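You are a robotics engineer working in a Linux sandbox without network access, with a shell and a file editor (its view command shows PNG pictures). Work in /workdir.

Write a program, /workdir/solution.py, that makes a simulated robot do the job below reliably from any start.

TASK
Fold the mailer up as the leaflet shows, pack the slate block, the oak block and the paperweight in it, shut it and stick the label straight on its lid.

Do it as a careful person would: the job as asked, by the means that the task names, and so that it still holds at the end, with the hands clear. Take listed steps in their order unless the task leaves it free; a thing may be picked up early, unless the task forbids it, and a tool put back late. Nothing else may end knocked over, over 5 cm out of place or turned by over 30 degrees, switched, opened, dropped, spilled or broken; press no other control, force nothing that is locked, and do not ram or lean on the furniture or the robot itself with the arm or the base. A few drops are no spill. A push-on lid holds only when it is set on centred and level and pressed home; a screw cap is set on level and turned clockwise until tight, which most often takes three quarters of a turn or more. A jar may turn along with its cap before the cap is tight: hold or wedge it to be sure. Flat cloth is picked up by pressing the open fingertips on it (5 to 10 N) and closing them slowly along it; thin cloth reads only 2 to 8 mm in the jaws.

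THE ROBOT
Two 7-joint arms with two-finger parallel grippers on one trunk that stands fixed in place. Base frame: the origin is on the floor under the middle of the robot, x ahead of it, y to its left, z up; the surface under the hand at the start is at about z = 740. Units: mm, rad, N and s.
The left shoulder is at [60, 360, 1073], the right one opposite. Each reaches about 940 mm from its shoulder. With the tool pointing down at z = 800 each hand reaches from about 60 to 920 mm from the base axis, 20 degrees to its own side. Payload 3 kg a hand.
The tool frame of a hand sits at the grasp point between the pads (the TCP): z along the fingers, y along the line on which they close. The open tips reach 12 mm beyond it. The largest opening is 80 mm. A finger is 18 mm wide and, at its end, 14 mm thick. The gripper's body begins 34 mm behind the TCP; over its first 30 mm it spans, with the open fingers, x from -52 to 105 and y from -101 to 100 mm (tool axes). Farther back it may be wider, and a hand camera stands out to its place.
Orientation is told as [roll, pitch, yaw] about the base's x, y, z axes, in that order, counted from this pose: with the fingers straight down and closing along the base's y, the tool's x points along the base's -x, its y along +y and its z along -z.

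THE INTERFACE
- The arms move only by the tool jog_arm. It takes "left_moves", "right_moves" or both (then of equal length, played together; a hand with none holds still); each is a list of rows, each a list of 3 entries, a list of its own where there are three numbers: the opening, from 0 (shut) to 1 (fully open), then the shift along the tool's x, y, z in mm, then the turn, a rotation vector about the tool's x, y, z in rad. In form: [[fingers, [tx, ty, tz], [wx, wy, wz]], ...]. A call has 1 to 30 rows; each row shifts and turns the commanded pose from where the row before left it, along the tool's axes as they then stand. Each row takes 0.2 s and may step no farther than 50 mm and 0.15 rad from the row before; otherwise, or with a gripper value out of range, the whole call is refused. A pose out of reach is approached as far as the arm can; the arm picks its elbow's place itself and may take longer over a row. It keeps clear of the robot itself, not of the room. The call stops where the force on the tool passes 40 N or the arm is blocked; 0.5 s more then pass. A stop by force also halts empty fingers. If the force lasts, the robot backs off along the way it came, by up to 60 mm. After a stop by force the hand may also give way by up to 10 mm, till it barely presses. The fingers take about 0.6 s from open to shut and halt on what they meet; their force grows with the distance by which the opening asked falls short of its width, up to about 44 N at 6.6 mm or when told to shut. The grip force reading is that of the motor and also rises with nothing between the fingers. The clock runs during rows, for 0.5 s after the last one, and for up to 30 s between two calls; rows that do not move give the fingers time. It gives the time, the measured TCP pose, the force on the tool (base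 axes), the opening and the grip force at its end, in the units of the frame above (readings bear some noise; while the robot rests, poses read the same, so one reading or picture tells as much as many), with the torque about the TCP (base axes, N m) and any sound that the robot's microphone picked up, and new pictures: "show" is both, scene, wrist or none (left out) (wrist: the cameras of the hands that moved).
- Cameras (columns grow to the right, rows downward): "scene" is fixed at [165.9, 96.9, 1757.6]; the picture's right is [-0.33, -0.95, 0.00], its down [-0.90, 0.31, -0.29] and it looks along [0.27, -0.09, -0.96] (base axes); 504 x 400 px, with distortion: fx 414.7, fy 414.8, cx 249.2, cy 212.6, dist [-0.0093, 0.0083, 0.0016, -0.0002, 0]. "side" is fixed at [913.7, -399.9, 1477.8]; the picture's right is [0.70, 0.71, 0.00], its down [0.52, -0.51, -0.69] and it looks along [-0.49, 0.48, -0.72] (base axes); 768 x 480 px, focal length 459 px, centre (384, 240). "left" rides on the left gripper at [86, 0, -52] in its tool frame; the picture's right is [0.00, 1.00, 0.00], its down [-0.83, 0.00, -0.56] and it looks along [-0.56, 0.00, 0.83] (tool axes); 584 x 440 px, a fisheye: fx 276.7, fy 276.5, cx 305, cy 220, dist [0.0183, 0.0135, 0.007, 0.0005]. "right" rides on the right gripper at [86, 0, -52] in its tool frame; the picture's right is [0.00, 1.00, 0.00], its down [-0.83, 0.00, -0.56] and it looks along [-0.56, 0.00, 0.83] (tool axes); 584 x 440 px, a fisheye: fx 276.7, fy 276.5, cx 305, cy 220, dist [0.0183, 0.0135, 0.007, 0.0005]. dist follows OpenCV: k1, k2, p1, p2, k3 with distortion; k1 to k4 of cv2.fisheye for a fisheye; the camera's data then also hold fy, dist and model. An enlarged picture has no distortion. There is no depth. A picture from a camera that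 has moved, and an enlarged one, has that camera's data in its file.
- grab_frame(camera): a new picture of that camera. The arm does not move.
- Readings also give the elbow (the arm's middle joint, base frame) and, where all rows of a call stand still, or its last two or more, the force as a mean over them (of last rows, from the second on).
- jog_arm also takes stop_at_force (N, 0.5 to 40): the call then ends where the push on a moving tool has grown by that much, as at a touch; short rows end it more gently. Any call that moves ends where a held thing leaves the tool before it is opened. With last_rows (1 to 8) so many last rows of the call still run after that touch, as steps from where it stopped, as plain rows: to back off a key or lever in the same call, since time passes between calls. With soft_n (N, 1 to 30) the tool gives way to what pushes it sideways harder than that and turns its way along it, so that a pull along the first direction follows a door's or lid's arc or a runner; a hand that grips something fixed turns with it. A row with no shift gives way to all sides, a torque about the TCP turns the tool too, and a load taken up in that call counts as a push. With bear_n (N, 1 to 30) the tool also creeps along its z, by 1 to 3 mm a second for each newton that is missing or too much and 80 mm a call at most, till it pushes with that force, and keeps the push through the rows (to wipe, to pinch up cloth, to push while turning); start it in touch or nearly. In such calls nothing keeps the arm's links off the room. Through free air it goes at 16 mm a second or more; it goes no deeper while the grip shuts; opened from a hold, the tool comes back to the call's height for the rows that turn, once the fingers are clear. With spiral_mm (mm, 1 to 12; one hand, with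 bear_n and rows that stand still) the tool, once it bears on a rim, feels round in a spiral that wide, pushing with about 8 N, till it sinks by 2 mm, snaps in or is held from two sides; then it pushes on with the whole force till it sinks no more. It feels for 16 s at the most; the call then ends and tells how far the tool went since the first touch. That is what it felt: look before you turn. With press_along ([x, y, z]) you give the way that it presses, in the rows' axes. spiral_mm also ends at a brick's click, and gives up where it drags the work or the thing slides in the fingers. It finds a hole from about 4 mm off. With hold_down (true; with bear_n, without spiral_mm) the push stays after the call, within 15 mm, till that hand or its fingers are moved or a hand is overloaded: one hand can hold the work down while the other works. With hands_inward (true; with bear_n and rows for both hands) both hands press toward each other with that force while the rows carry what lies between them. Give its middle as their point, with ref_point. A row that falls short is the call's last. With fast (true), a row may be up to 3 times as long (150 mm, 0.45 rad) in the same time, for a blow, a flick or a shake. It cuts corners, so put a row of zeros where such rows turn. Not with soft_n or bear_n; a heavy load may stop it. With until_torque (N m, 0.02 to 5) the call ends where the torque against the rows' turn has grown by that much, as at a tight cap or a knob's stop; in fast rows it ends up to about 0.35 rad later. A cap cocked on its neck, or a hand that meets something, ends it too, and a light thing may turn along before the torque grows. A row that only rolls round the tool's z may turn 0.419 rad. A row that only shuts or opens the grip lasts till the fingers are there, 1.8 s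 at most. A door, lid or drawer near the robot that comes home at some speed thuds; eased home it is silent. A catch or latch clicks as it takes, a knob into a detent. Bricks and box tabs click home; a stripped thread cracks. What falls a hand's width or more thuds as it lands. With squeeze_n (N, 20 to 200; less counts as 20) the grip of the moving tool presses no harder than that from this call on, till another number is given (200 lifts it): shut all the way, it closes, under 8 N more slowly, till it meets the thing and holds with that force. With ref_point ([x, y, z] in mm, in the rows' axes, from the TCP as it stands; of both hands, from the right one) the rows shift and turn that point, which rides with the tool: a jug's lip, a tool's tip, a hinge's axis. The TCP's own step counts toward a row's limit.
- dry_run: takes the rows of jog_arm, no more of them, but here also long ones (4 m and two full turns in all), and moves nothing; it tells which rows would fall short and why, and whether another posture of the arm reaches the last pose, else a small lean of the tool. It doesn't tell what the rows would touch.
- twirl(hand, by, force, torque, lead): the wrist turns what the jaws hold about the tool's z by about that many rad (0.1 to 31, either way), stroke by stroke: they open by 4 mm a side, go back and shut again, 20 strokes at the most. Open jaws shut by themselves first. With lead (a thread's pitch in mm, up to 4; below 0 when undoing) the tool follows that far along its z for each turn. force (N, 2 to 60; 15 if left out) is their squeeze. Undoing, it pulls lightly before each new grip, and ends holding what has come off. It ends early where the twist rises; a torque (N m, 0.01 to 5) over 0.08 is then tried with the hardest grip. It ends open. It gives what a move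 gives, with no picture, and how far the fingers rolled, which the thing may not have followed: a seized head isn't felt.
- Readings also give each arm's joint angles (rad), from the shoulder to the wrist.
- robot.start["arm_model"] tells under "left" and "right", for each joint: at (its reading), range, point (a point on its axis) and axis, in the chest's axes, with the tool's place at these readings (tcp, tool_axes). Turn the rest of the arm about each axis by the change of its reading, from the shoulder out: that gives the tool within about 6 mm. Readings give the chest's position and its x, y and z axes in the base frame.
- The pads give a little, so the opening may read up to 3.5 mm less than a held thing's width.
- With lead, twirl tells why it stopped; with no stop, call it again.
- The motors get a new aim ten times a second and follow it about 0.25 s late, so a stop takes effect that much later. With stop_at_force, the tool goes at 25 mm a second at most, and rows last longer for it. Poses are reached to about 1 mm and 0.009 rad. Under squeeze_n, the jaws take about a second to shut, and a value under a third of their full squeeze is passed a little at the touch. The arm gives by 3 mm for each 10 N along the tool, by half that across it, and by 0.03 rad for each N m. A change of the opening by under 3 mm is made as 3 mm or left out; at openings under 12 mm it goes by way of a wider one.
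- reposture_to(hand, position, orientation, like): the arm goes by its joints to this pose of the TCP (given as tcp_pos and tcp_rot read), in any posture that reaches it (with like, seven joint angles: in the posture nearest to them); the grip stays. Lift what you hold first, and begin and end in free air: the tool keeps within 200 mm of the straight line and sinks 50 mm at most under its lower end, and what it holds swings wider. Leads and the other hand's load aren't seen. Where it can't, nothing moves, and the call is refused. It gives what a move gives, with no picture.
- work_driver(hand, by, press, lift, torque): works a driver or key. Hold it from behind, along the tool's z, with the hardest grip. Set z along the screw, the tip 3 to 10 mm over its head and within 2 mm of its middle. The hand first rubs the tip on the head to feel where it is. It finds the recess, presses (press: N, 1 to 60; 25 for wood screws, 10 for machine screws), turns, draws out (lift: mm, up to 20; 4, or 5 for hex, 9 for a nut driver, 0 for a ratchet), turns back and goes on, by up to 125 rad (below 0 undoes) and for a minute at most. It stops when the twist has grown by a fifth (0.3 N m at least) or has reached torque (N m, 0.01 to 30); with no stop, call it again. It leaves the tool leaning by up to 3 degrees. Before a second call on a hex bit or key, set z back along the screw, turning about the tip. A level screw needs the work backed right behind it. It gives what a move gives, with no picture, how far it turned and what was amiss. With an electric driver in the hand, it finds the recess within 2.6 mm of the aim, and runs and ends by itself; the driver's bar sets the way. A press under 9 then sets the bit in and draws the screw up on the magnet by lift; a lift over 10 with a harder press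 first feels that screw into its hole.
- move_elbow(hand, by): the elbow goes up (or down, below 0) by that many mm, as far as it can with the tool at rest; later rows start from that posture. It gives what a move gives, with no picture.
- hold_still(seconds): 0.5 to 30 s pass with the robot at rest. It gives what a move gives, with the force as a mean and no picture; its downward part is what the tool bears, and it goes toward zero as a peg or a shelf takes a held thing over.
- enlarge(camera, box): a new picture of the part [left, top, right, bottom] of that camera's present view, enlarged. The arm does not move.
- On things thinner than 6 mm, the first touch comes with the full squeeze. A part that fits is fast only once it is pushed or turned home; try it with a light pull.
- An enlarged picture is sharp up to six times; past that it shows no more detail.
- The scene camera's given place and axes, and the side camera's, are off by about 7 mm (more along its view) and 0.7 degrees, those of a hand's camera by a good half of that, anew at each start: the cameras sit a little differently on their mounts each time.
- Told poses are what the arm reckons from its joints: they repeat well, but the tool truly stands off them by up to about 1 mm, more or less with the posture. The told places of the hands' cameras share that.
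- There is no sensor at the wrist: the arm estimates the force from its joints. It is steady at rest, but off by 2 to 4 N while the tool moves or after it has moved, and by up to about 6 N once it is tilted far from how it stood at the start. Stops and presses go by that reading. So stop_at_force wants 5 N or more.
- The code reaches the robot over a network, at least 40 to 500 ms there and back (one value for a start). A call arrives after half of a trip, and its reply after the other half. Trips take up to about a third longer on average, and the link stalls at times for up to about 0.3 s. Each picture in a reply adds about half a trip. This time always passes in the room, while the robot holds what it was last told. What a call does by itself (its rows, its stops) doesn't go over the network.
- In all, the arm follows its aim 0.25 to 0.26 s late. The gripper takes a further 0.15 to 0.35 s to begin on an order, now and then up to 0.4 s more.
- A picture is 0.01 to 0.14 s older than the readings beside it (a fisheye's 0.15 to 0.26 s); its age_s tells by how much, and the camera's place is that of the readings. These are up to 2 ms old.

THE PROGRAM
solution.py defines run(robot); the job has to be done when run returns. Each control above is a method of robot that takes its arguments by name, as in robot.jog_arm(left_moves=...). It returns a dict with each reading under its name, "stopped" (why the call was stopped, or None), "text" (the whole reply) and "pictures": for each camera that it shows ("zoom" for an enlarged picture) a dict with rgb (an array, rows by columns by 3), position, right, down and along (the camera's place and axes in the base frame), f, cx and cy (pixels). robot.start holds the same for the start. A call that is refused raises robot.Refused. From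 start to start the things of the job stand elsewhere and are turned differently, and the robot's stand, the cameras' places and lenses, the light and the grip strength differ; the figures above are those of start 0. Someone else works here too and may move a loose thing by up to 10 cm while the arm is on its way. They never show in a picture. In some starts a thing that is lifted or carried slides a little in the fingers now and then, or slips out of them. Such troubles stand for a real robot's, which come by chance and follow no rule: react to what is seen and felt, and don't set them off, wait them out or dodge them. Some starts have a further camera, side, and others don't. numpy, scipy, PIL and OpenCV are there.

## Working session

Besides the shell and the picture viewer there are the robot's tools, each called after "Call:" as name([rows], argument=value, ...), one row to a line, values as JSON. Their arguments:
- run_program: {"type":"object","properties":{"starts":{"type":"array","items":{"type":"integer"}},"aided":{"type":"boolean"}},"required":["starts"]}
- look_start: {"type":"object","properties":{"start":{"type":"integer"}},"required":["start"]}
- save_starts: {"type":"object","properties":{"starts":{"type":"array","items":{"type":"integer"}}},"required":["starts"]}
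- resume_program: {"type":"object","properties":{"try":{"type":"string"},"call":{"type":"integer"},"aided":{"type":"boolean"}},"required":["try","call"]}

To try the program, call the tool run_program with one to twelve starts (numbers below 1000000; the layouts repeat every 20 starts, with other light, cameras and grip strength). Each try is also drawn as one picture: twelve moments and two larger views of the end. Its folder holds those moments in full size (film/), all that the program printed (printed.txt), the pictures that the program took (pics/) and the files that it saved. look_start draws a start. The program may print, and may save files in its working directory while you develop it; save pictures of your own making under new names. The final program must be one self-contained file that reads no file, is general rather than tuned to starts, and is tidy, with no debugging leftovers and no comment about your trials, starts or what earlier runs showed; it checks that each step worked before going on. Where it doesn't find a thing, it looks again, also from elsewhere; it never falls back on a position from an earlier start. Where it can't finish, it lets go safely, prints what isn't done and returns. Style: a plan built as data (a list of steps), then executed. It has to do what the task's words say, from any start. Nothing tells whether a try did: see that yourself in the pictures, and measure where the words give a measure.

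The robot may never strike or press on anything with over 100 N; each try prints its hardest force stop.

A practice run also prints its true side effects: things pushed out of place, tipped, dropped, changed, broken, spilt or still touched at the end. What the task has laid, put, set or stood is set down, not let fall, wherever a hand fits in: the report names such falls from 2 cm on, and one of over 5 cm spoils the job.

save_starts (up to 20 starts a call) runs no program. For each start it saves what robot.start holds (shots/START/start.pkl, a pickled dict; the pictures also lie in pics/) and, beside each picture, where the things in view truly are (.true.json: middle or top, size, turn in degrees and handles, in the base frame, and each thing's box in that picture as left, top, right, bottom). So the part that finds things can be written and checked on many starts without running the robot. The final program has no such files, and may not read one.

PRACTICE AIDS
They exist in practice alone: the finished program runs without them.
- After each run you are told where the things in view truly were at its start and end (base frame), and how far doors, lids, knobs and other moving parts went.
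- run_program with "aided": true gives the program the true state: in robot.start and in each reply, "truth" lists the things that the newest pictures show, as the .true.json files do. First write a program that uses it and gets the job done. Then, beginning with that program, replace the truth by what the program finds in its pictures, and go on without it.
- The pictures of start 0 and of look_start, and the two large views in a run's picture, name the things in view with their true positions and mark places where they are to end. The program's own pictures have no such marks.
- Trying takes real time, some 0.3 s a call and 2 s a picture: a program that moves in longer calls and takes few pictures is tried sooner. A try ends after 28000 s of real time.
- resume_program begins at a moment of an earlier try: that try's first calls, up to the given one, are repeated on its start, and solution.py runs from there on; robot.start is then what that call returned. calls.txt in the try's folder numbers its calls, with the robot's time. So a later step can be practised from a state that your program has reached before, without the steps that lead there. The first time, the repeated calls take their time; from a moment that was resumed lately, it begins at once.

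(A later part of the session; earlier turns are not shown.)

```bash
cd /workdir && ls && cat src/10_geo.py src/20_arms.py
```

```text
chk.py
exp.sh
fake.py
kin.py
lib.py
pics
runs
shots
solution.py
src
start0
tmp
vis0.py
import cv2
import numpy as np
from scipy.optimize import least_squares
from scipy.spatial.transform import Rotation

X, Y, Z = np.eye(3)
HANDS = ('left', 'right')


def unit(v):
    v = np.asarray(v, float)
    return v / np.linalg.norm(v)


def rot(axis, degrees):
    return Rotation.from_rotvec(unit(axis) * np.radians(degrees)).as_matrix()


def vec(*v):
    return np.array(v, float)


DOWN = np.diag([-1., 1., -1.])


def attitude(camera, lean=0., towards=0., roll=0.):
    """Tool axes of a hand that points down with its camera at the bearing `camera`, then has
    its wrist leant by `lean` towards the bearing `towards` (degrees, counted from x to y)."""
    return rot(rot(Z, towards) @ Y, lean) @ rot(Z, camera + 180 + roll) @ DOWN


# ---------------------------------------------------------------- the mailer
# Its frame: x along the long walls, y towards the lid, z up from the table.

BOARD = 3.


def mirrored(half):
    return half + [(-x, y) for x, y in half[::-1]]


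def make_panels():
    """name: (parent, a point on the crease, the crease's axis, the outline on the flat blank)"""
    panels = {
        'floor': (None, (0, 0), X, mirrored([(93.3, -51.5), (93.3, 51.5)])),
        'front': ('floor', (0, -51.5), -X,
                  mirrored([(90, -51.5), (90, -118.3), (11, -118.3), (9, -112.5), (4, -108.3)])),
        'back': ('floor', (0, 51.5), X, mirrored([(90, 51.5), (90, 118.3)])),
        'lid': ('back', (0, 118.3), X, mirrored([(82, 118.3), (82, 218)])),
        'tuck': ('lid', (0, 218), X, mirrored([(77.5, 218), (77.5, 260), (74, 270), (62, 279), (53, 280)])),
    }
    ear = [(90, 54.7), (132.5, 54.7), (137.5, 59.5), (137.5, 100), (112, 115), (90, 115.5)]
    wing = [(82, 121), (96, 126), (108, 132), (119, 141), (130, 153), (140, 165.5), (140, 192), (82, 213)]
    for s in (1, -1):
        def add(name, parent, crease, outline):
            panels[name, s] = (parent, (s * crease, 0), -s * Y, [(s * x, y) for x, y in outline])
        add('front ear', 'front', 90, [(x, -y) for x, y in ear])
        add('back ear', 'back', 90, ear)
        add('outer', 'floor', 93.3, [(93.3, -53), (160.3, -53), (160.3, 53), (93.3, 53)])
        add('rim', ('outer', s), 160.3, [(160.3, -50), (167.1, -50), (167.1, 50), (160.3, 50)])
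        add('inner', ('rim', s), 167.1, [(167.1, -48.5), (232.5, -45.3), (232.5, 45.3), (167.1, 48.5)])
        add('wing', 'lid', 82, wing)
    return panels


PANELS = make_panels()


def panel_frame(name, angles):
    """(R, t) that takes points of the flat blank on this panel to where they are once folded."""
    parent, point, axis, _ = PANELS[name]
    if parent is None:
        return np.eye(3), np.zeros(3)
    R, t = panel_frame(parent, angles)
    turn, pivot = rot(axis, angles.get(name, 0.)), vec(*point, BOARD / 2)
    return R @ turn, t + R @ (pivot - turn @ pivot)


def on_panel(name, angles, x, y, z=0.):
    R, t = panel_frame(name, angles)
    return t + R @ vec(x, y, z)


# ---------------------------------------------------------------- the fingers

FULL = 80.


def fingertip(opening, finger):
    """Middle and corners of a finger's end in the tool frame; finger is +1 or -1, or 0 for both."""
    ys = (finger * opening / 2, finger * (opening / 2 + 14)) if finger else (-opening / 2 - 14, opening / 2 + 14)
    corners = np.array([(x, y, 12.) for x in (-8.7, 8.7) for y in ys])
    return corners.mean(0), corners


def tip_at(point, push, R, opening=0., finger=0):
    """The hand's pose whose fingertip touches, at `point`, a face that it pushes along `push`."""
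    middle, corners = fingertip(opening, finger)
    reach = ((corners - middle) @ R.T @ push).max()
    return point - reach * push - R @ middle, R, opening


def finger_towards(R, direction):
    return 1 if R[:, 1] @ direction > 0 else -1


def push_edge(edge, outward, push, R, depth, opening=0., finger=0, press=0.):
    """The pose that pushes a panel from behind, the fingertip `depth` past its free edge."""
    z = R[:, 2]
    if z @ push >= 0:
        return tip_at(edge - depth * outward + press * push, push, R, opening, finger)
    across = unit(np.cross(z, np.cross(outward, push)))
    return tip_at(edge + depth * z + press * across, across, R, opening, finger)


# ---------------------------------------------------------------- moving the arms

class Arms:
    """Moves by waypoints (position, tool axes, opening in mm), given in the base frame."""

    def __init__(self, robot):
        self.robot, self.last = robot, robot.start
        self.aim = {h: (*self.pose(h), FULL if self.width(h) > 78 else self.width(h)) for h in HANDS}

    def pose(self, hand):
        R = Rotation.from_euler('xyz', self.last[hand + '_tcp_rot']).as_matrix() @ DOWN
        return vec(*self.last[hand + '_tcp_pos']), R

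    def force(self, hand):
        return vec(*self.last[hand + '_wrist_force'])

    def width(self, hand):
        return self.last[hand + '_gripper_width']

    def miss(self, hand):
        return self.pose(hand)[0] - self.aim[hand][0]

    def take_pose_as_aim(self, hand):
        self.aim[hand] = (*self.pose(hand), self.aim[hand][2])

    def rows(self, paths, step, turn):
        """Rows for jog_arm, and the aim that each of them leaves, for both hands in step."""
        rows, aims, now = {h: [] for h in paths}, {h: [] for h in paths}, dict(self.aim)
        for i in range(max(map(len, paths.values()))):
            goals, count = {}, 1
            for h, path in paths.items():
                given = (*path[min(i, len(path) - 1)], None, None)
                p, R, opening = (now[h][k] if given[k] is None else given[k] for k in range(3))
                twist = Rotation.from_matrix(now[h][1].T @ R).as_rotvec()
                goals[h] = p - now[h][0], twist, opening
                count = max(count, int(np.ceil(max(np.linalg.norm(goals[h][0]) / step,
                                                   np.linalg.norm(twist) / turn) - 1e-6)))
            for h, (shift, twist, opening) in goals.items():
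                for _ in range(count):
                    p, R, _ = now[h]
                    rows[h].append([float(np.clip(opening / FULL, 0, 1)), (R.T @ shift / count).tolist(),
                                    (twist / count).tolist()])
                    now[h] = p + shift / count, R @ Rotation.from_rotvec(twist / count).as_matrix(), opening
                    aims[h].append(now[h])
        return rows, aims

    def go(self, paths, step=45., turn=.145, **options):
        """Plays the waypoints of one hand or both, `step` mm a row. Returns why it stopped, or None."""
        paths = {h: p if isinstance(p, list) else [p] for h, p in paths.items()}
        rows, aims = self.rows(paths, step, turn)
        total = len(rows[next(iter(rows))])
        for first in range(0, total, 30):
            end = min(first + 30, total)
            self.last = self.robot.jog_arm(**{h + '_moves': rows[h][first:end] for h in rows}, **options)
            for h in rows:
                self.aim[h] = aims[h][end - 1]
            self.note()
            if self.last['stopped']:
                for h in rows:
                    self.take_pose_as_aim(h)
                return self.last['stopped']
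        return None

    def note(self):
        pass

    def wait(self, seconds):
        self.last = self.robot.hold_still(seconds=seconds)
```

```bash
cd /workdir && cat exp.sh tmp/dev.py tmp/base.py tmp/e14.py; cat vis0.py
```

```text
#!/bin/bash
cat /workdir/src/10_geo.py /workdir/src/20_arms.py /workdir/tmp/dev.py "$@" > /workdir/solution.py

np.set_printoptions(precision=1, suppress=True, linewidth=200)
def _note(s):
    notes = [l for l in s.last['text'].split('\n') if not l.startswith(('t:', 'left_', 'right_', 'chest', 'stopped in', 'left joints', 'right joints', 'truth', 'picture', 'stops so far')) and l.strip()]
    if notes: print('NOTE', s.last['t'], ' / '.join(notes)[:300])
    if s.last['stopped'] and 'as much as was asked' not in s.last['stopped']: print('STOP', s.last['t'], s.last['stopped'][:200])
Arms.note = _note
def things(r):
    t = r.get('truth') or []
    if isinstance(t, dict): t = t['things']
    return {x['name']: x for x in t}
SHORT = {'left':'l','right':'r','front':'F','back':'B','wall':'','ear':'e','outer':'O','inner':'I','top':'T','lid':'L','wing':'w','tuck':'K','flap':'','mailer':''}
def ang(r):
    o = {''.join(SHORT.get(w, w) for w in n.split()): x['now'] for n, x in things(r).items() if 'now' in x and n.startswith('mailer')}
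    return ' '.join(f'{k}={v:.0f}' for k, v in sorted(o.items()) if abs(v) > 1.5)
def log(a, tag):
    m = things(a.last).get('mailer', {})
    print(f"{tag} t={a.last['t']} [{ang(a.last)}] m{m.get('centre')},{m.get('yaw')},{m.get('tilt')}", *(f"{h[0]}:F{a.force(h)} e{a.miss(h)}" for h in HANDS))
TABLE = 740.
class Job:
    def __init__(s, robot):
        s.arms = Arms(robot); s.robot = robot; s.locate()
    def locate(s):
        m = things(s.arms.last)['mailer']; s.c = vec(*m['centre'][:2], TABLE); s.Rm = rot(Z, m['yaw'])
    def W(s, w):
        p, R, o = (*w, None, None)[:3]
        return (None if p is None else s.c + s.Rm @ p, None if R is None else s.Rm @ R, o)
    def go(s, step=45., left=None, right=None, **kw):
        r = s.arms.go({h: [s.W(w) for w in (p if isinstance(p, list) else [p])] for h, p in (('left', left), ('right', right)) if p is not None}, step, **kw)
        if 'out of reach' in s.arms.last['text'] or (r and not kw.get('stop_at_force')): s.log('ABORT'); raise Abort()
        return r
    def aim(s, h):
        p, R, o = s.arms.aim[h]; return s.Rm.T @ (p - s.c), s.Rm.T @ R, o
    def at(s, h): return s.Rm.T @ (s.arms.pose(h)[0] - s.c)
    def log(s, t): log(s.arms, t)
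    def q(s): print('   q', *(f"{h[0]}{np.round(s.arms.last[h + '_joint angles'], 2).tolist()}" for h in HANDS))
class Abort(Exception): pass
def sh(w, *d): return (w[0] + vec(*d), *w[1:])
HAND = {1: 'right', -1: 'left'}
def home(s): return (vec(280 * s, -30, 230), attitude(-90), FULL)
def hold(j, h, w, n=12):
    j.go(3, **{h: sh(w, 0, 0, -6)}, stop_at_force=5)
    j.go(2, **{h: sh(j.aim(h), 0, 0, -n / 2.5)})
def path(name, xy, A, R, d, press, finger):
    Rp, _ = panel_frame(name, A); u = Rp @ (Y * np.sign(xy[1]))
    return push_edge(on_panel(name, A, *xy), u, Rp[:, 2], R, d, FULL, finger, press)
def run(robot):
    try: main(Job(robot))
    except Abort: pass
def drag(j, x, y):
    w = tip_at(vec(0, 0, 3), -Z, attitude(-90), FULL)
    j.go(left=[sh(w, 0, 0, 120), sh(w, 0, 0, 6)], right=home(1))
    hold(j, 'left', w, 10); j.log('down'); z = j.aim('left')[0][2]
    j.c = vec(x, y, TABLE); j.Rm = rot(Z, -90)
    j.go(8, left=(vec(0, 0, z), attitude(-90)), turn=.04); j.log('dragged')
    j.go(left=sh(w, 0, 0, 40)); j.locate()
def front(j):
    a = j.arms
    w = tip_at(vec(-30, 30, 3), -Z, attitude(-90, 33, 90), FULL)
    R = attitude(-115); f = finger_towards(R, -X)
    def F(al, pr=None):
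        return path('front', (np.interp(al, [40, 100], [35, 72]), -118.3), {'front': al}, attitude(np.interp(al, [50, 90], [-115, -90]), np.interp(al, [40, 80], [0, 10]), -90),
                    np.interp(al, [40, 80], [8, 12]), np.interp(al, [30, 70, 90], [6, 4, 1.5]) if pr is None else pr, f)
    j.go(left=[sh(w, 0, 0, 30), sh(w, 0, 0, 6)])
    hold(j, 'left', w, 20); j.log('hold')
    j.go(right=[sh(F(0, -8), 0, 0, 100), F(0, -8)]); j.q()
    j.go(3, right=F(0)); j.log('pre')
    j.go(4, right=[F(x) for x in (10, 20, 30)]); j.log(30)
    j.go(6, right=[F(x) for x in (40, 50, 60)]); j.log(60)
    j.go(10, right=[F(x) for x in range(70, 131, 10)]); j.log(130)
    j.go(4, right=F(141)); a.wait(8); j.log(141); j.q()
    j.go(14, right=[F(x) for x in range(125, 64, -15)] + [sh(F(65), 0, -10, 0), sh(F(65), 0, -10, 60)]); j.log('front done')
    j.go(left=[sh(w, 0, 0, 30), sh(w, 0, 0, 100), home(-1)], right=[(None,), (None,), home(1)]); j.locate()
def tuck(j):
    w = tip_at(vec(10, 0, 3), -Z, attitude(-90), FULL)
    R = attitude(-115); f = finger_towards(R, X)
    def P(al, d, pr, x=-35, R=R, bend=1.):
        k = min(al, 15) / 15 * bend
        return path('tuck', (x, 280), {'back': al, 'lid': 9 * k, 'tuck': 3.5 * k}, R, d, pr, f)
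    j.go(left=[(vec(-200, 260, 130), R), sh(P(0, 0, -8), 0, 0, 60), sh(P(0, 0, -8), 0, 0, 6)], right=[sh(w, 0, 0, 130), sh(w, 0, 0, 60), sh(w, 0, 0, 6)]); j.q()
    j.go(3, right=sh(w, 0, 0, -6), stop_at_force=5)
    j.go(right=[(None,)] * 4, bear_n=14, hold_down=True); j.arms.take_pose_as_aim('right'); j.log('hold')
    j.go(2, left=sh(P(0, 0, -8), 0, 0, -5), stop_at_force=5); dz = j.at('left')[2] - P(0, 0, -8)[0][2] + .3
    j.go(left=sh(P(0, 0, -8), 0, 0, dz))
    j.go(2, left=sh(P(0, 0, 8), 0, 0, dz), stop_at_force=5); dy = j.at('left')[1] - P(0, 0, 0)[0][1]; print('dz,dy', dz, dy)
    Q = lambda *k, **kw: sh(P(*k, **kw), 0, dy, dz)
    j.go(2, left=Q(0, 0, 4)); j.log('pre')
    for al in (10, 20, 30, 45):
        j.go(8, left=[Q(x, 0, 4) for x in (al - 6, al - 3, al)]); j.log(al)
    j.go(15, left=[Q(35, 0, 3), Q(27, 0, 2, bend=.5), Q(20, 0, 0, bend=.2), Q(19, 0, -12, bend=0)]); j.log('rest')
    j.go(right=[sh(w, 0, 0, 130), home(1)], show='both')
def main(j):
    drag(j, 280, 150); front(j); tuck(j)
import numpy as np, cv2, pickle, json, glob
def project(c, P):
    """base-frame points -> pixels of picture c, and whether they lie ahead of it"""
    Q = (np.asarray(P, float) - np.asarray(c['position'], float)) @ np.array([c['right'], c['down'], c['along']], float).T
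    z = np.maximum(Q[..., 2], 1e-6); x = Q[..., 0] / z; y = Q[..., 1] / z
    d = c.get('dist'); ok = Q[..., 2] > 1
    if d is not None and len(d):
        r2 = x * x + y * y
        if 'fish' in str(c.get('model')):
            r = np.sqrt(r2) + 1e-12; t = np.arctan(r)
            k = t * (1 + d[0] * t**2 + d[1] * t**4 + d[2] * t**6 + d[3] * t**8) / r
            x, y = x * k, y * k; ok &= t < 1.2
        else:
            k = 1 + d[0] * r2 + d[1] * r2**2 + d[4] * r2**3; ok &= r2 < 1.5
            x, y = x * k + 2 * d[2] * x * y + d[3] * (r2 + 2 * x * x), y * k + d[2] * (r2 + 2 * y * y) + 2 * d[3] * x * y
    return np.stack([c['f'] * x + c['cx'], c.get('fy', c['f']) * y + c['cy']], -1), ok
def top(c, z=740, xr=(150, 1000), yr=(-500, 650), res=2.):
    xs = np.arange(xr[1], xr[0], -res); ys = np.arange(yr[1], yr[0], -res)
    P = np.stack(np.broadcast_arrays(xs[:, None], ys[None, :], np.float64(z)), -1)
    uv, ok = project(c, P); uv[~ok] = -10
    return cv2.remap(c['rgb'], uv[..., 0].astype(np.float32), uv[..., 1].astype(np.float32), cv2.INTER_LINEAR)
def load(s): return pickle.load(open(f'/workdir/shots/{s}/start.pkl', 'rb'))
def loadpic(p):
    c = json.load(open(p[:-4] + '.json')); c['rgb'] = cv2.imread(p)[..., ::-1].copy(); return c
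def truth(s):
    T = {}
    for f in glob.glob(f'/workdir/shots/{s}/pics/*.true.json'):
        for t in json.load(open(f))['things']: T[t['name']] = t
    return T
```

```bash
cd /workdir && cat chk.py tmp/d1.py; cat kin.py fake.py; ls runs start0 start0/pics shots/8 shots/8/pics; cat tmp/e10.py
```

```text
"""offline clearance checker: hand (convex parts) against the mailer's panels and the other hand"""
import numpy as np, cv2
from scipy.spatial import ConvexHull
exec(open('/workdir/src/10_geo.py').read())
np.set_printoptions(precision=1, suppress=True, linewidth=200)
def box(x0,x1,y0,y1,z0,z1): return [(x,y,z) for x in (x0,x1) for y in (y0,y1) for z in (z0,z1)]
def cyl(r,z0,z1): return [(r*np.cos(a),r*np.sin(a),z) for a in np.arange(12)*np.pi/6 for z in (z0,z1)]
def parts(w):
    P={}
    for f in (1,-1):
        P['f%+d'%f]=[(x,f*y,12) for x in (-8.7,8.7) for y in (w/2,w/2+14)]+[(x,f*y,-36) for x in (-10.5,10.5) for y in (w/2,w/2+26)]
    P['body']=box(-19,19,-101,101,-34,-50)+box(-21,21,-101,101,-60,-95)+cyl(32,-92,-108)
    P['bb']=box(-52,-20,-17,17,-44,-82)
    P['cam']=[(x,y,z) for x,z in ((76,-56),(97,-42),(110,-62),(90,-77)) for y in (-13,13)]
    P['strut']=[(x,y,z) for x,z in ((85,-66),(95,-76),(30,-100),(35,-110)) for y in (-8,8)]
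    P['wrist']=cyl(46,-108,-215)
    return {k:np.array(v,float) for k,v in P.items()}
_c={}
def hulls(w):
    w=round(w)
    if w not in _c:
        H={}
        for k,v in parts(w).items():
            h=ConvexHull(v); e=np.unique(h.equations.round(5),axis=0); pts=[]
            for s in h.simplices:
                for i in range(3):
                    a,b=v[s[i]],v[s[(i+1)%3]]; pts.append(a+(b-a)*np.linspace(0,1,2+int(np.linalg.norm(b-a)/6))[:,None])
            H[k]=(e,np.unique(np.vstack(pts).round(1),axis=0))
        _c[w]=H
    return _c[w]
def samples(o):
    o=np.array(o,float); pts=[]
    for a,b in zip(o,np.roll(o,-1,0)): pts.append(a+(b-a)*np.linspace(0,1,2+int(np.linalg.norm(b-a)/2))[:,None])
    g=np.array([(x,y) for x in np.arange(o[:,0].min(),o[:,0].max(),4) for y in np.arange(o[:,1].min(),o[:,1].max(),4) if cv2.pointPolygonTest(o.astype(np.float32),(float(x),float(y)),False)>0])
    p=np.vstack(pts+[g]); return np.vstack([np.c_[p,np.full(len(p),z)] for z in (0,3)])
S={n:samples(v[3]) for n,v in PANELS.items()}
def nm(n): return n if isinstance(n,str) else n[0]+'+-'[n[1]<0]
def clear(pose,angles,other=None,lift=0):
    p,R,w=pose; D={}
    for n,s in S.items():
        Rp,t=panel_frame(n,angles); q=(s@Rp.T+t+lift*Z-p)@R
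        for k,(e,_) in hulls(w).items(): D[k,nm(n)]=(q@e[:,:3].T+e[:,3]).max(1).min()
    for k,v in parts(w).items(): D[k,'table']=(v@R.T+p)[:,2].min()
    if other is not None:
        p2,R2,w2=other
        for k2,(_,pts) in hulls(w2).items():
            q=(pts@R2.T+p2-p)@R
            for k,(e,_) in hulls(w).items(): D[k,'H.'+k2]=(q@e[:,:3].T+e[:,3]).max(1).min()
    return D
def show(tag,pose,angles,other=None,lim=12,n=5,lift=0):
    D=clear(pose,angles,other,lift)
    L=sorted((v,k) for k,v in D.items() if v<(lim+25 if k[1][:2]=='H.' else lim))[:n]
    print(tag,pose[0],' '.join(f'{k[0]}/{k[1]}:{v:.0f}' for v,k in L))
import sys; sys.path.insert(0,'/workdir')
from chk import *
print(attitude(-90), attitude(0,30,0))
# front wall
hold=tip_at(vec(-15,30,3),-Z,attitude(-90,33,90),80)
def front(a,d,press=0):
    A={'front':a}; Rp,_=panel_frame('front',A)
    R=attitude(-90+np.interp(a,[50,90],[-25,0]),np.interp(a,[40,80],[0,15]),-90)
    return push_edge(on_panel('front',A,np.interp(a,[40,100],[30,65]),-118.3),-Rp[:,1],Rp[:,2],R,d,80,finger_towards(R,-X),press),A
for a in (0,15,30,50,70,90,110,125,139):
    p,A=front(a,np.interp(a,[0,8,40,80],[0,5,6,12])); show(f'front {a}',p,A,hold); show('    hold',hold,A)
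# back wall
hold=tip_at(vec(-150,0,3),-Z,attitude(180,20,180),80)
def back(a):
    A={'front':79,'back':a,'lid':8*(a>0),'tuck':3*(a>0)}; Rp,_=panel_frame('tuck',A)
    R=attitude(-90+np.interp(a,[50,90],[25,0]),np.interp(a,[30,70,110,139],[0,25,25,0]),90)
    return push_edge(on_panel('tuck',A,np.interp(a,[40,100],[-30,20]),280),Rp[:,1],Rp[:,2],R,np.interp(a,[0,8,40,80],[0,5,6,25]),80,finger_towards(R,-X)),A
for a in (0,15,30,50,70,90,110,125,136):
    p,A=back(a); show(f'back {a}',p,A,hold); show('    hold',hold,A)
# ears
def ear(wall,s,b,A):
    sy=1 if wall=='back' else -1
    A={**A,(wall+' ear',s):b,wall:79+np.interp(b,[0,15,90,155],[0,12,0,-18])}
    R=attitude(90+90*s,55,90-90*s); Rp,_=panel_frame((wall+' ear',s),A)
    r=np.interp(b,[0,100,155],[41,38,27])
    return tip_at(on_panel((wall+' ear',s),A,s*(90+r),sy*(51.5+np.interp(b,[0,90],[26,19]))),Rp[:,2],R,24,finger_towards(R,sy*Y)),A
A0={'front':79,'back':78}
for wall in ('back','front'):
    for b in (0,20,45,70,90,110,130,155):
        p,A=ear(wall,1,b,A0); show(f'{wall} ear {b}',p,A,hold)
    A0[wall+' ear',1]=90
"""offline arm model: FK/IK and capsule clearances (base frame)"""
import numpy as np, pickle
from scipy.spatial.transform import Rotation
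_m = pickle.load(open('/workdir/shots/8/start.pkl','rb'))['arm_model']
CH = np.array([0,0,1073.])
def _rv(a,t):
    K=np.array([[0,-a[2],a[1]],[a[2],0,-a[0]],[-a[1],a[0],0]]); return np.eye(3)+np.sin(t)*K+(1-np.cos(t))*K@K
class Arm:
    def __init__(s,h):
        m=_m[h]; s.h=h; s.at=np.array(m['at']); s.rng=np.array(m['range']); s.P=np.array(m['point'])+CH
        s.A=np.array(m['axis']); s.A/=np.linalg.norm(s.A,axis=1)[:,None]; s.tcp=np.array(m['tcp'])+CH; s.R=np.array(m['tool_axes']).T
        s.q=s.at.copy(); s.rest=np.array([.15,-.05,.05,2.2,0,1.,.2])
    def fk(s,q):
        R=np.eye(3); t=np.zeros(3); P=[];A=[]
        for i in range(7):
            p=R@s.P[i]+t; a=R@s.A[i]; P.append(p); A.append(a)
            Q=_rv(a,q[i]-s.at[i]); R=Q@R; t=Q@(t-p)+p
        return R@s.tcp+t,R@s.R,np.array(P),np.array(A)
    def ik(s,p,R,q=None,it=12,pull=.05):
        q=(s.q if q is None else q).copy()
        for k in range(it):
            x,Q,P,A=s.fk(q); e=np.r_[(p-x)/300,Rotation.from_matrix(R@Q.T).as_rotvec()]
            J=np.vstack([np.cross(A,x-P).T/300,A.T])
            free=np.ones(7)
            for _ in range(3):
                Jf=J*free; Ji=Jf.T@np.linalg.inv(Jf@Jf.T+1e-4*np.eye(6))
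                lo=np.maximum(0,s.rng[:,0]+.3-q); hi=np.maximum(0,q-s.rng[:,1]+.3)
                dq=Ji@e+(np.eye(7)-Ji@Jf)@(free*(pull*(s.rest-q)+.5*(lo-hi)))*(k<it-3)
                bad=((q+dq>s.rng[:,1])|(q+dq<s.rng[:,0]))&(free>0)
                if not bad.any(): break
                free[bad]=0
            q=np.clip(q+dq*min(1,.3/(abs(dq).max()+1e-9)),*s.rng.T)
        x,Q,_,_=s.fk(q); s.err=(np.linalg.norm(x-p),np.degrees(Rotation.from_matrix(R@Q.T).magnitude())); s.q=q
        return q
    def goto(s,p,R,n=None):
        x,Q,_,_=s.fk(s.q); w=Rotation.from_matrix(Q.T@R).as_rotvec(); n=n or max(1,int(max(np.linalg.norm(p-x)/45,np.linalg.norm(w)/.145))+1)
        for k in range(1,n+1): s.ik(x+(p-x)*k/n,Q@Rotation.from_rotvec(w*k/n).as_matrix())
        return s.q
    def capsules(s,q=None):
        x,R,P,A=s.fk(s.q if q is None else q); z=R[:,2]; W=P[4]; o=x-207*z; a6=A[5]*SIDE[s.h]
        f=(P[3]-W); a5=A[4]*np.sign(A[4]@f)
        return {'upper':(P[0],P[3],65),'fore':(W+200*a5,P[3],62),'plate':(W+90*a6+10*a5,W+50*a6+200*a5,35),'hub':(W-0*a6,W+80*a6,52),
                'l6':(W,o,48),'l7':(o-36*z,o+62*z,47),'body':(x-66*z-72*R[:,1],x-66*z+72*R[:,1],31),'cam':(x-60*z+93*R[:,0],x-100*z+35*R[:,0],18),'bb':(x-62*z-32*R[:,0],x-62*z,23)}
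SIDE={'left':1,'right':1}
def segd(a,b,c,d):
    t=np.linspace(0,1,15)[:,None]; p=a+(b-a)*t; u=d-c; k=np.clip((p-c)@u/(u@u+1e-9),0,1)[:,None]
    return np.linalg.norm(p-c-k*u,axis=1).min()
def between(L,R):
    return sorted((segd(*a[:2],*b[:2])-a[2]-b[2],i,j) for i,a in L.capsules().items() for j,b in R.capsules().items())
def lowest(a): return min((min(c[0][2],c[1][2])-c[2]-740,k) for k,c in a.capsules().items() if k not in ('body','cam','bb'))
"""runs solution.py on a kinematic stand-in; prints the least arm-arm clearance of each call"""
import sys, numpy as np
from kin import *
DOWN=np.diag([-1.,1.,-1.])
class Fake:
    class Refused(Exception): pass
    def __init__(s, site=(470,90,-90), lim=30):
        s.arm={h:Arm(h) for h in ('left','right')}; s.t=0; s.w={h:79.9 for h in s.arm}; s.site=site; s.n=0; s.lim=lim
        s.aim={h:a.fk(a.q)[:2] for h,a in s.arm.items()}; s.start=s.reply()
    def reply(s, stopped=None):
        r={'t':round(s.t,1),'stopped':stopped,'text':'','pictures':{},'truth':[{'name':'mailer','centre':[s.site[0],s.site[1],741],'yaw':s.site[2],'tilt':0}]}
        for h,a in s.arm.items():
            p,R,_,_=a.fk(a.q); r[h+'_tcp_pos']=p; r[h+'_tcp_rot']=Rotation.from_matrix(R@DOWN).as_euler('xyz'); r[h+'_wrist_force']=np.zeros(3); r[h+'_gripper_width']=s.w[h]; r[h+'_joint angles']=a.q; r[h+'_grasp_force']=0
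        return r
    def hold_still(s,seconds): s.t+=seconds; s.n+=1; return s.reply()
    def jog_arm(s,left_moves=None,right_moves=None,stop_at_force=None,**kw):
        M={h:m for h,m in (('left',left_moves),('right',right_moves)) if m}; n=len(next(iter(M.values()))); s.n+=1
        if stop_at_force: n=(n+1)//2
        worst=(999,); low=(999,); err=0; jl=9; q6=9
        for i in range(n):
            for h,m in M.items():
                p,R=s.aim[h]; g,d,w=m[i]; assert np.linalg.norm(d)<=50 and np.linalg.norm(w)<=.15
                s.aim[h]=p+R@d,R@Rotation.from_rotvec(w).as_matrix(); a=s.arm[h]; a.ik(*s.aim[h],it=6); s.w[h]=g*79.9
                err=max(err,a.err[0],a.err[1]); low=min(low,(*lowest(a),h)); jl=min(jl,(a.q-a.rng[:,0]).min(),(a.rng[:,1]-a.q).min()); q6=min(q6,a.q[5])
            worst=min(worst,(*between(*s.arm.values())[0],i))
        s.t+=.2*n+.7
        if worst[0]<s.lim or err>1 or jl<.1 or low[0]<30: print(f'   !! call {s.n} t={s.t:.0f} gap {worst[0]:.0f} {worst[1:]} err {err:.1f} limit {jl:.2f} q6 {q6:.2f} low {low[0]:.0f} {low[1:]}')
        return s.reply('as much as was asked' if stop_at_force else None)
if __name__=='__main__':
    G={}; exec(open('solution.py').read(),G)
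    G['log']=lambda a,t: print(t,end='; ')
    G['run'](Fake(tuple(map(float,sys.argv[1:4])) or (470,90,-90)))
runs:
002_start6
003_start18
004_start8
005_start8
006_start8
007_start16
008_start16
009_start16
010_start16
011_start16
012_start16
013_start16
014_start16
015_start16
016_start16
017_start16
018_start16
019_start16
020_start16
021_start8
022_start9

shots/8:
pics
start.pkl

shots/8/pics:
000_left.json
000_left.png
000_left.true.json
000_right.json
000_right.png
000_right.true.json
000_scene.json
000_scene.png
000_scene.true.json
000_side.json
000_side.png
000_side.true.json

start0:
pics

start0/pics:
000_left.json
000_left.png
000_right.json
000_right.png
000_scene.json
000_scene.png
000_side.json
000_side.png
def run(robot):
    b = Bot(robot); T = things(robot.start)
    m = T['mailer']; c = np.array(m['centre']); c[2] = 740; Rm = rot([0,0,1], m['yaw'])
    W = lambda *p: c + Rm @ np.array(p, float)
    RL = Rm @ frame([0, -np.sin(.6), -np.cos(.6)], x=[0, 1, 0])
    def pad(y, z, lean=0, g=25):
        R = rot([1, 0, 0], lean) @ rot([0, 0, 1], g) @ frame([0, 0, -1], x=[0, -1, 0])
        s = -np.sign(R[0, 1])
        return W(*(np.array([78, y, z]) - R @ [-8.5, 40 * s, 12])), Rm @ R, 1.
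    b.go(left=(W(30, 30, 120), RL, 1.), right=pad(-130, 100))
    b.go(left=(W(30, 30, 19), RL, 1.), right=pad(-126, 8))
    b.go(left=(W(30, 30, 10), RL, 1.), stop_at_force=5, step=2)
    b.go(left=[(None,)] * 5, bear_n=12, hold_down=True); b.rep('hold')
    b.go(right=pad(-126, -5), stop_at_force=5, step=2)
    z = b.pose('right')[0][2] - 752
    b.go(right=pad(-126, z + .3))
    b.go(right=pad(-110, z + .3), stop_at_force=5, step=2)
    e = (Rm.T @ (b.pose('right')[0] - pad(0, 0)[0]))[1]; print('edge', e, z)
    def log(t): print(t, 'R', b.force('right'), b.pose('right')[0] - b.cmd['right'][0], ang(b.r), things(b.r)['mailer']['tilt'])
    b.go(right=pad(e + 3, z + .3), show='wrist'); log('pre')
    def P(a, pre=3):
        a_ = np.radians(a); r = 67 - np.interp(a, [0, 25, 60, 90], [pre, pre, 3, 3]); y = e + 67 - r * np.cos(a_); zz = z + .3 + 66 * np.sin(a_) + np.interp(a, [0, 30, 90], [0, -1, -12])
        if a > 90: y = e + 67 - 56 * np.cos(a_); zz = z + 2 + 56 * np.sin(a_) + (a - 90) / 30
        return pad(y, zz, max(0, a - 90) * .2, np.interp(a, [45, 90], [25, 0]))
    def log(a):
        f = things(b.r)['mailer front wall']['now']; q = Rm.T @ (b.pose('right')[0] - pad(0, 0)[0]); F = -Rm.T @ b.force('right'); t = np.radians(f)
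        print(a, f, 'finger', q, 'F', F, 'Ft', round(F[1] * np.sin(t) + F[2] * np.cos(t), 1), b.force('left'))
    b.go(left=(b.cmd['left'][0] + [0, 0, -6],), step=1); b.rep('deeper')
    b.go(right=P(0, 12), step=1.5); log('pre')
    b.go(right=[P(a, 12) for a in (8, 16, 22, 28)], step=3); log(28)
    b.go(right=[P(22, 10), P(16, 8), P(10, 3), P(10, -8)], step=3); log('rest')
    def ramp(a, lean=20):
        # tip corner 10 mm below the edge, on the outer face
        t = np.radians(a); u = np.array([0, -np.cos(t), np.sin(t)]); n = np.array([0, -np.sin(t), -np.cos(t)])
        R = rot([1, 0, 0], lean) @ frame([0, 0, -1], x=[0, -1, 0])
        h = np.array([20, e + 67, 1.5])
        if a + lean < 90:
            tip = h + 67 * u + 1.5 * n + R[:, 2] * min(12, (67 * np.sin(t) - 18 * np.sin(np.radians(lean)) - 1))
        else: tip = h + 55 * u + 1.5 * n
        return W(*(tip - R @ [-9, 0, 12])), Rm @ R, 0.
    p = ramp(8, 15)
    b.go(right=[(b.cmd['right'][0] + [0, -20, 30],), (p[0] + [0, -15, 30], p[1], 0.), (p[0] + [0, -15, 0],)], step=8)
    b.go(right=p, step=2)
    def log(a):
        f = things(b.r)['mailer front wall']['now']; F = -Rm.T @ b.force('right'); t = np.radians(f)
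        print(a, f, 'F', F, 'Ft', round(F[1] * np.sin(t) + F[2] * np.cos(t), 1))
    last = 8
    for a in (20, 45, 10, 60, 15, 90, 75, 60, 45, 20, 120, 90, 60, 30, 140, 100, 50):
        b.go(right=[ramp(x, 15) for x in np.linspace(last, a, 2 + abs(a - last) // 5)[1:]], step=10); log(a); last = a
        if a == 45 and 'F' not in ang(b.r): return
    b.r = robot.hold_still(seconds=20); log('wait')
    b.go(right=(b.cmd['right'][0] + [0, -50, 80],), left=(b.cmd['left'][0] + [0, 20, 80],), step=10)
    def campose(pos, R): return np.array(pos) - R @ np.array([86,0,-52.]), R, 1.
    for yaw in (0, 90):
        Rc = frame([0, -1, -.68], x=[0, 0, -1]); 
        Rc = rot([0, 0, 1], -90) @ rot([0, 1, 0], -56) @ R0
        b.go(right=([520, -150, 900], rot([0, 0, 1], yaw) @ R0, 1.), left=campose([520, 260, 970], Rc), show='wrist')
        robot.enlarge(camera='left', box=[205, 130, 405, 310])
```

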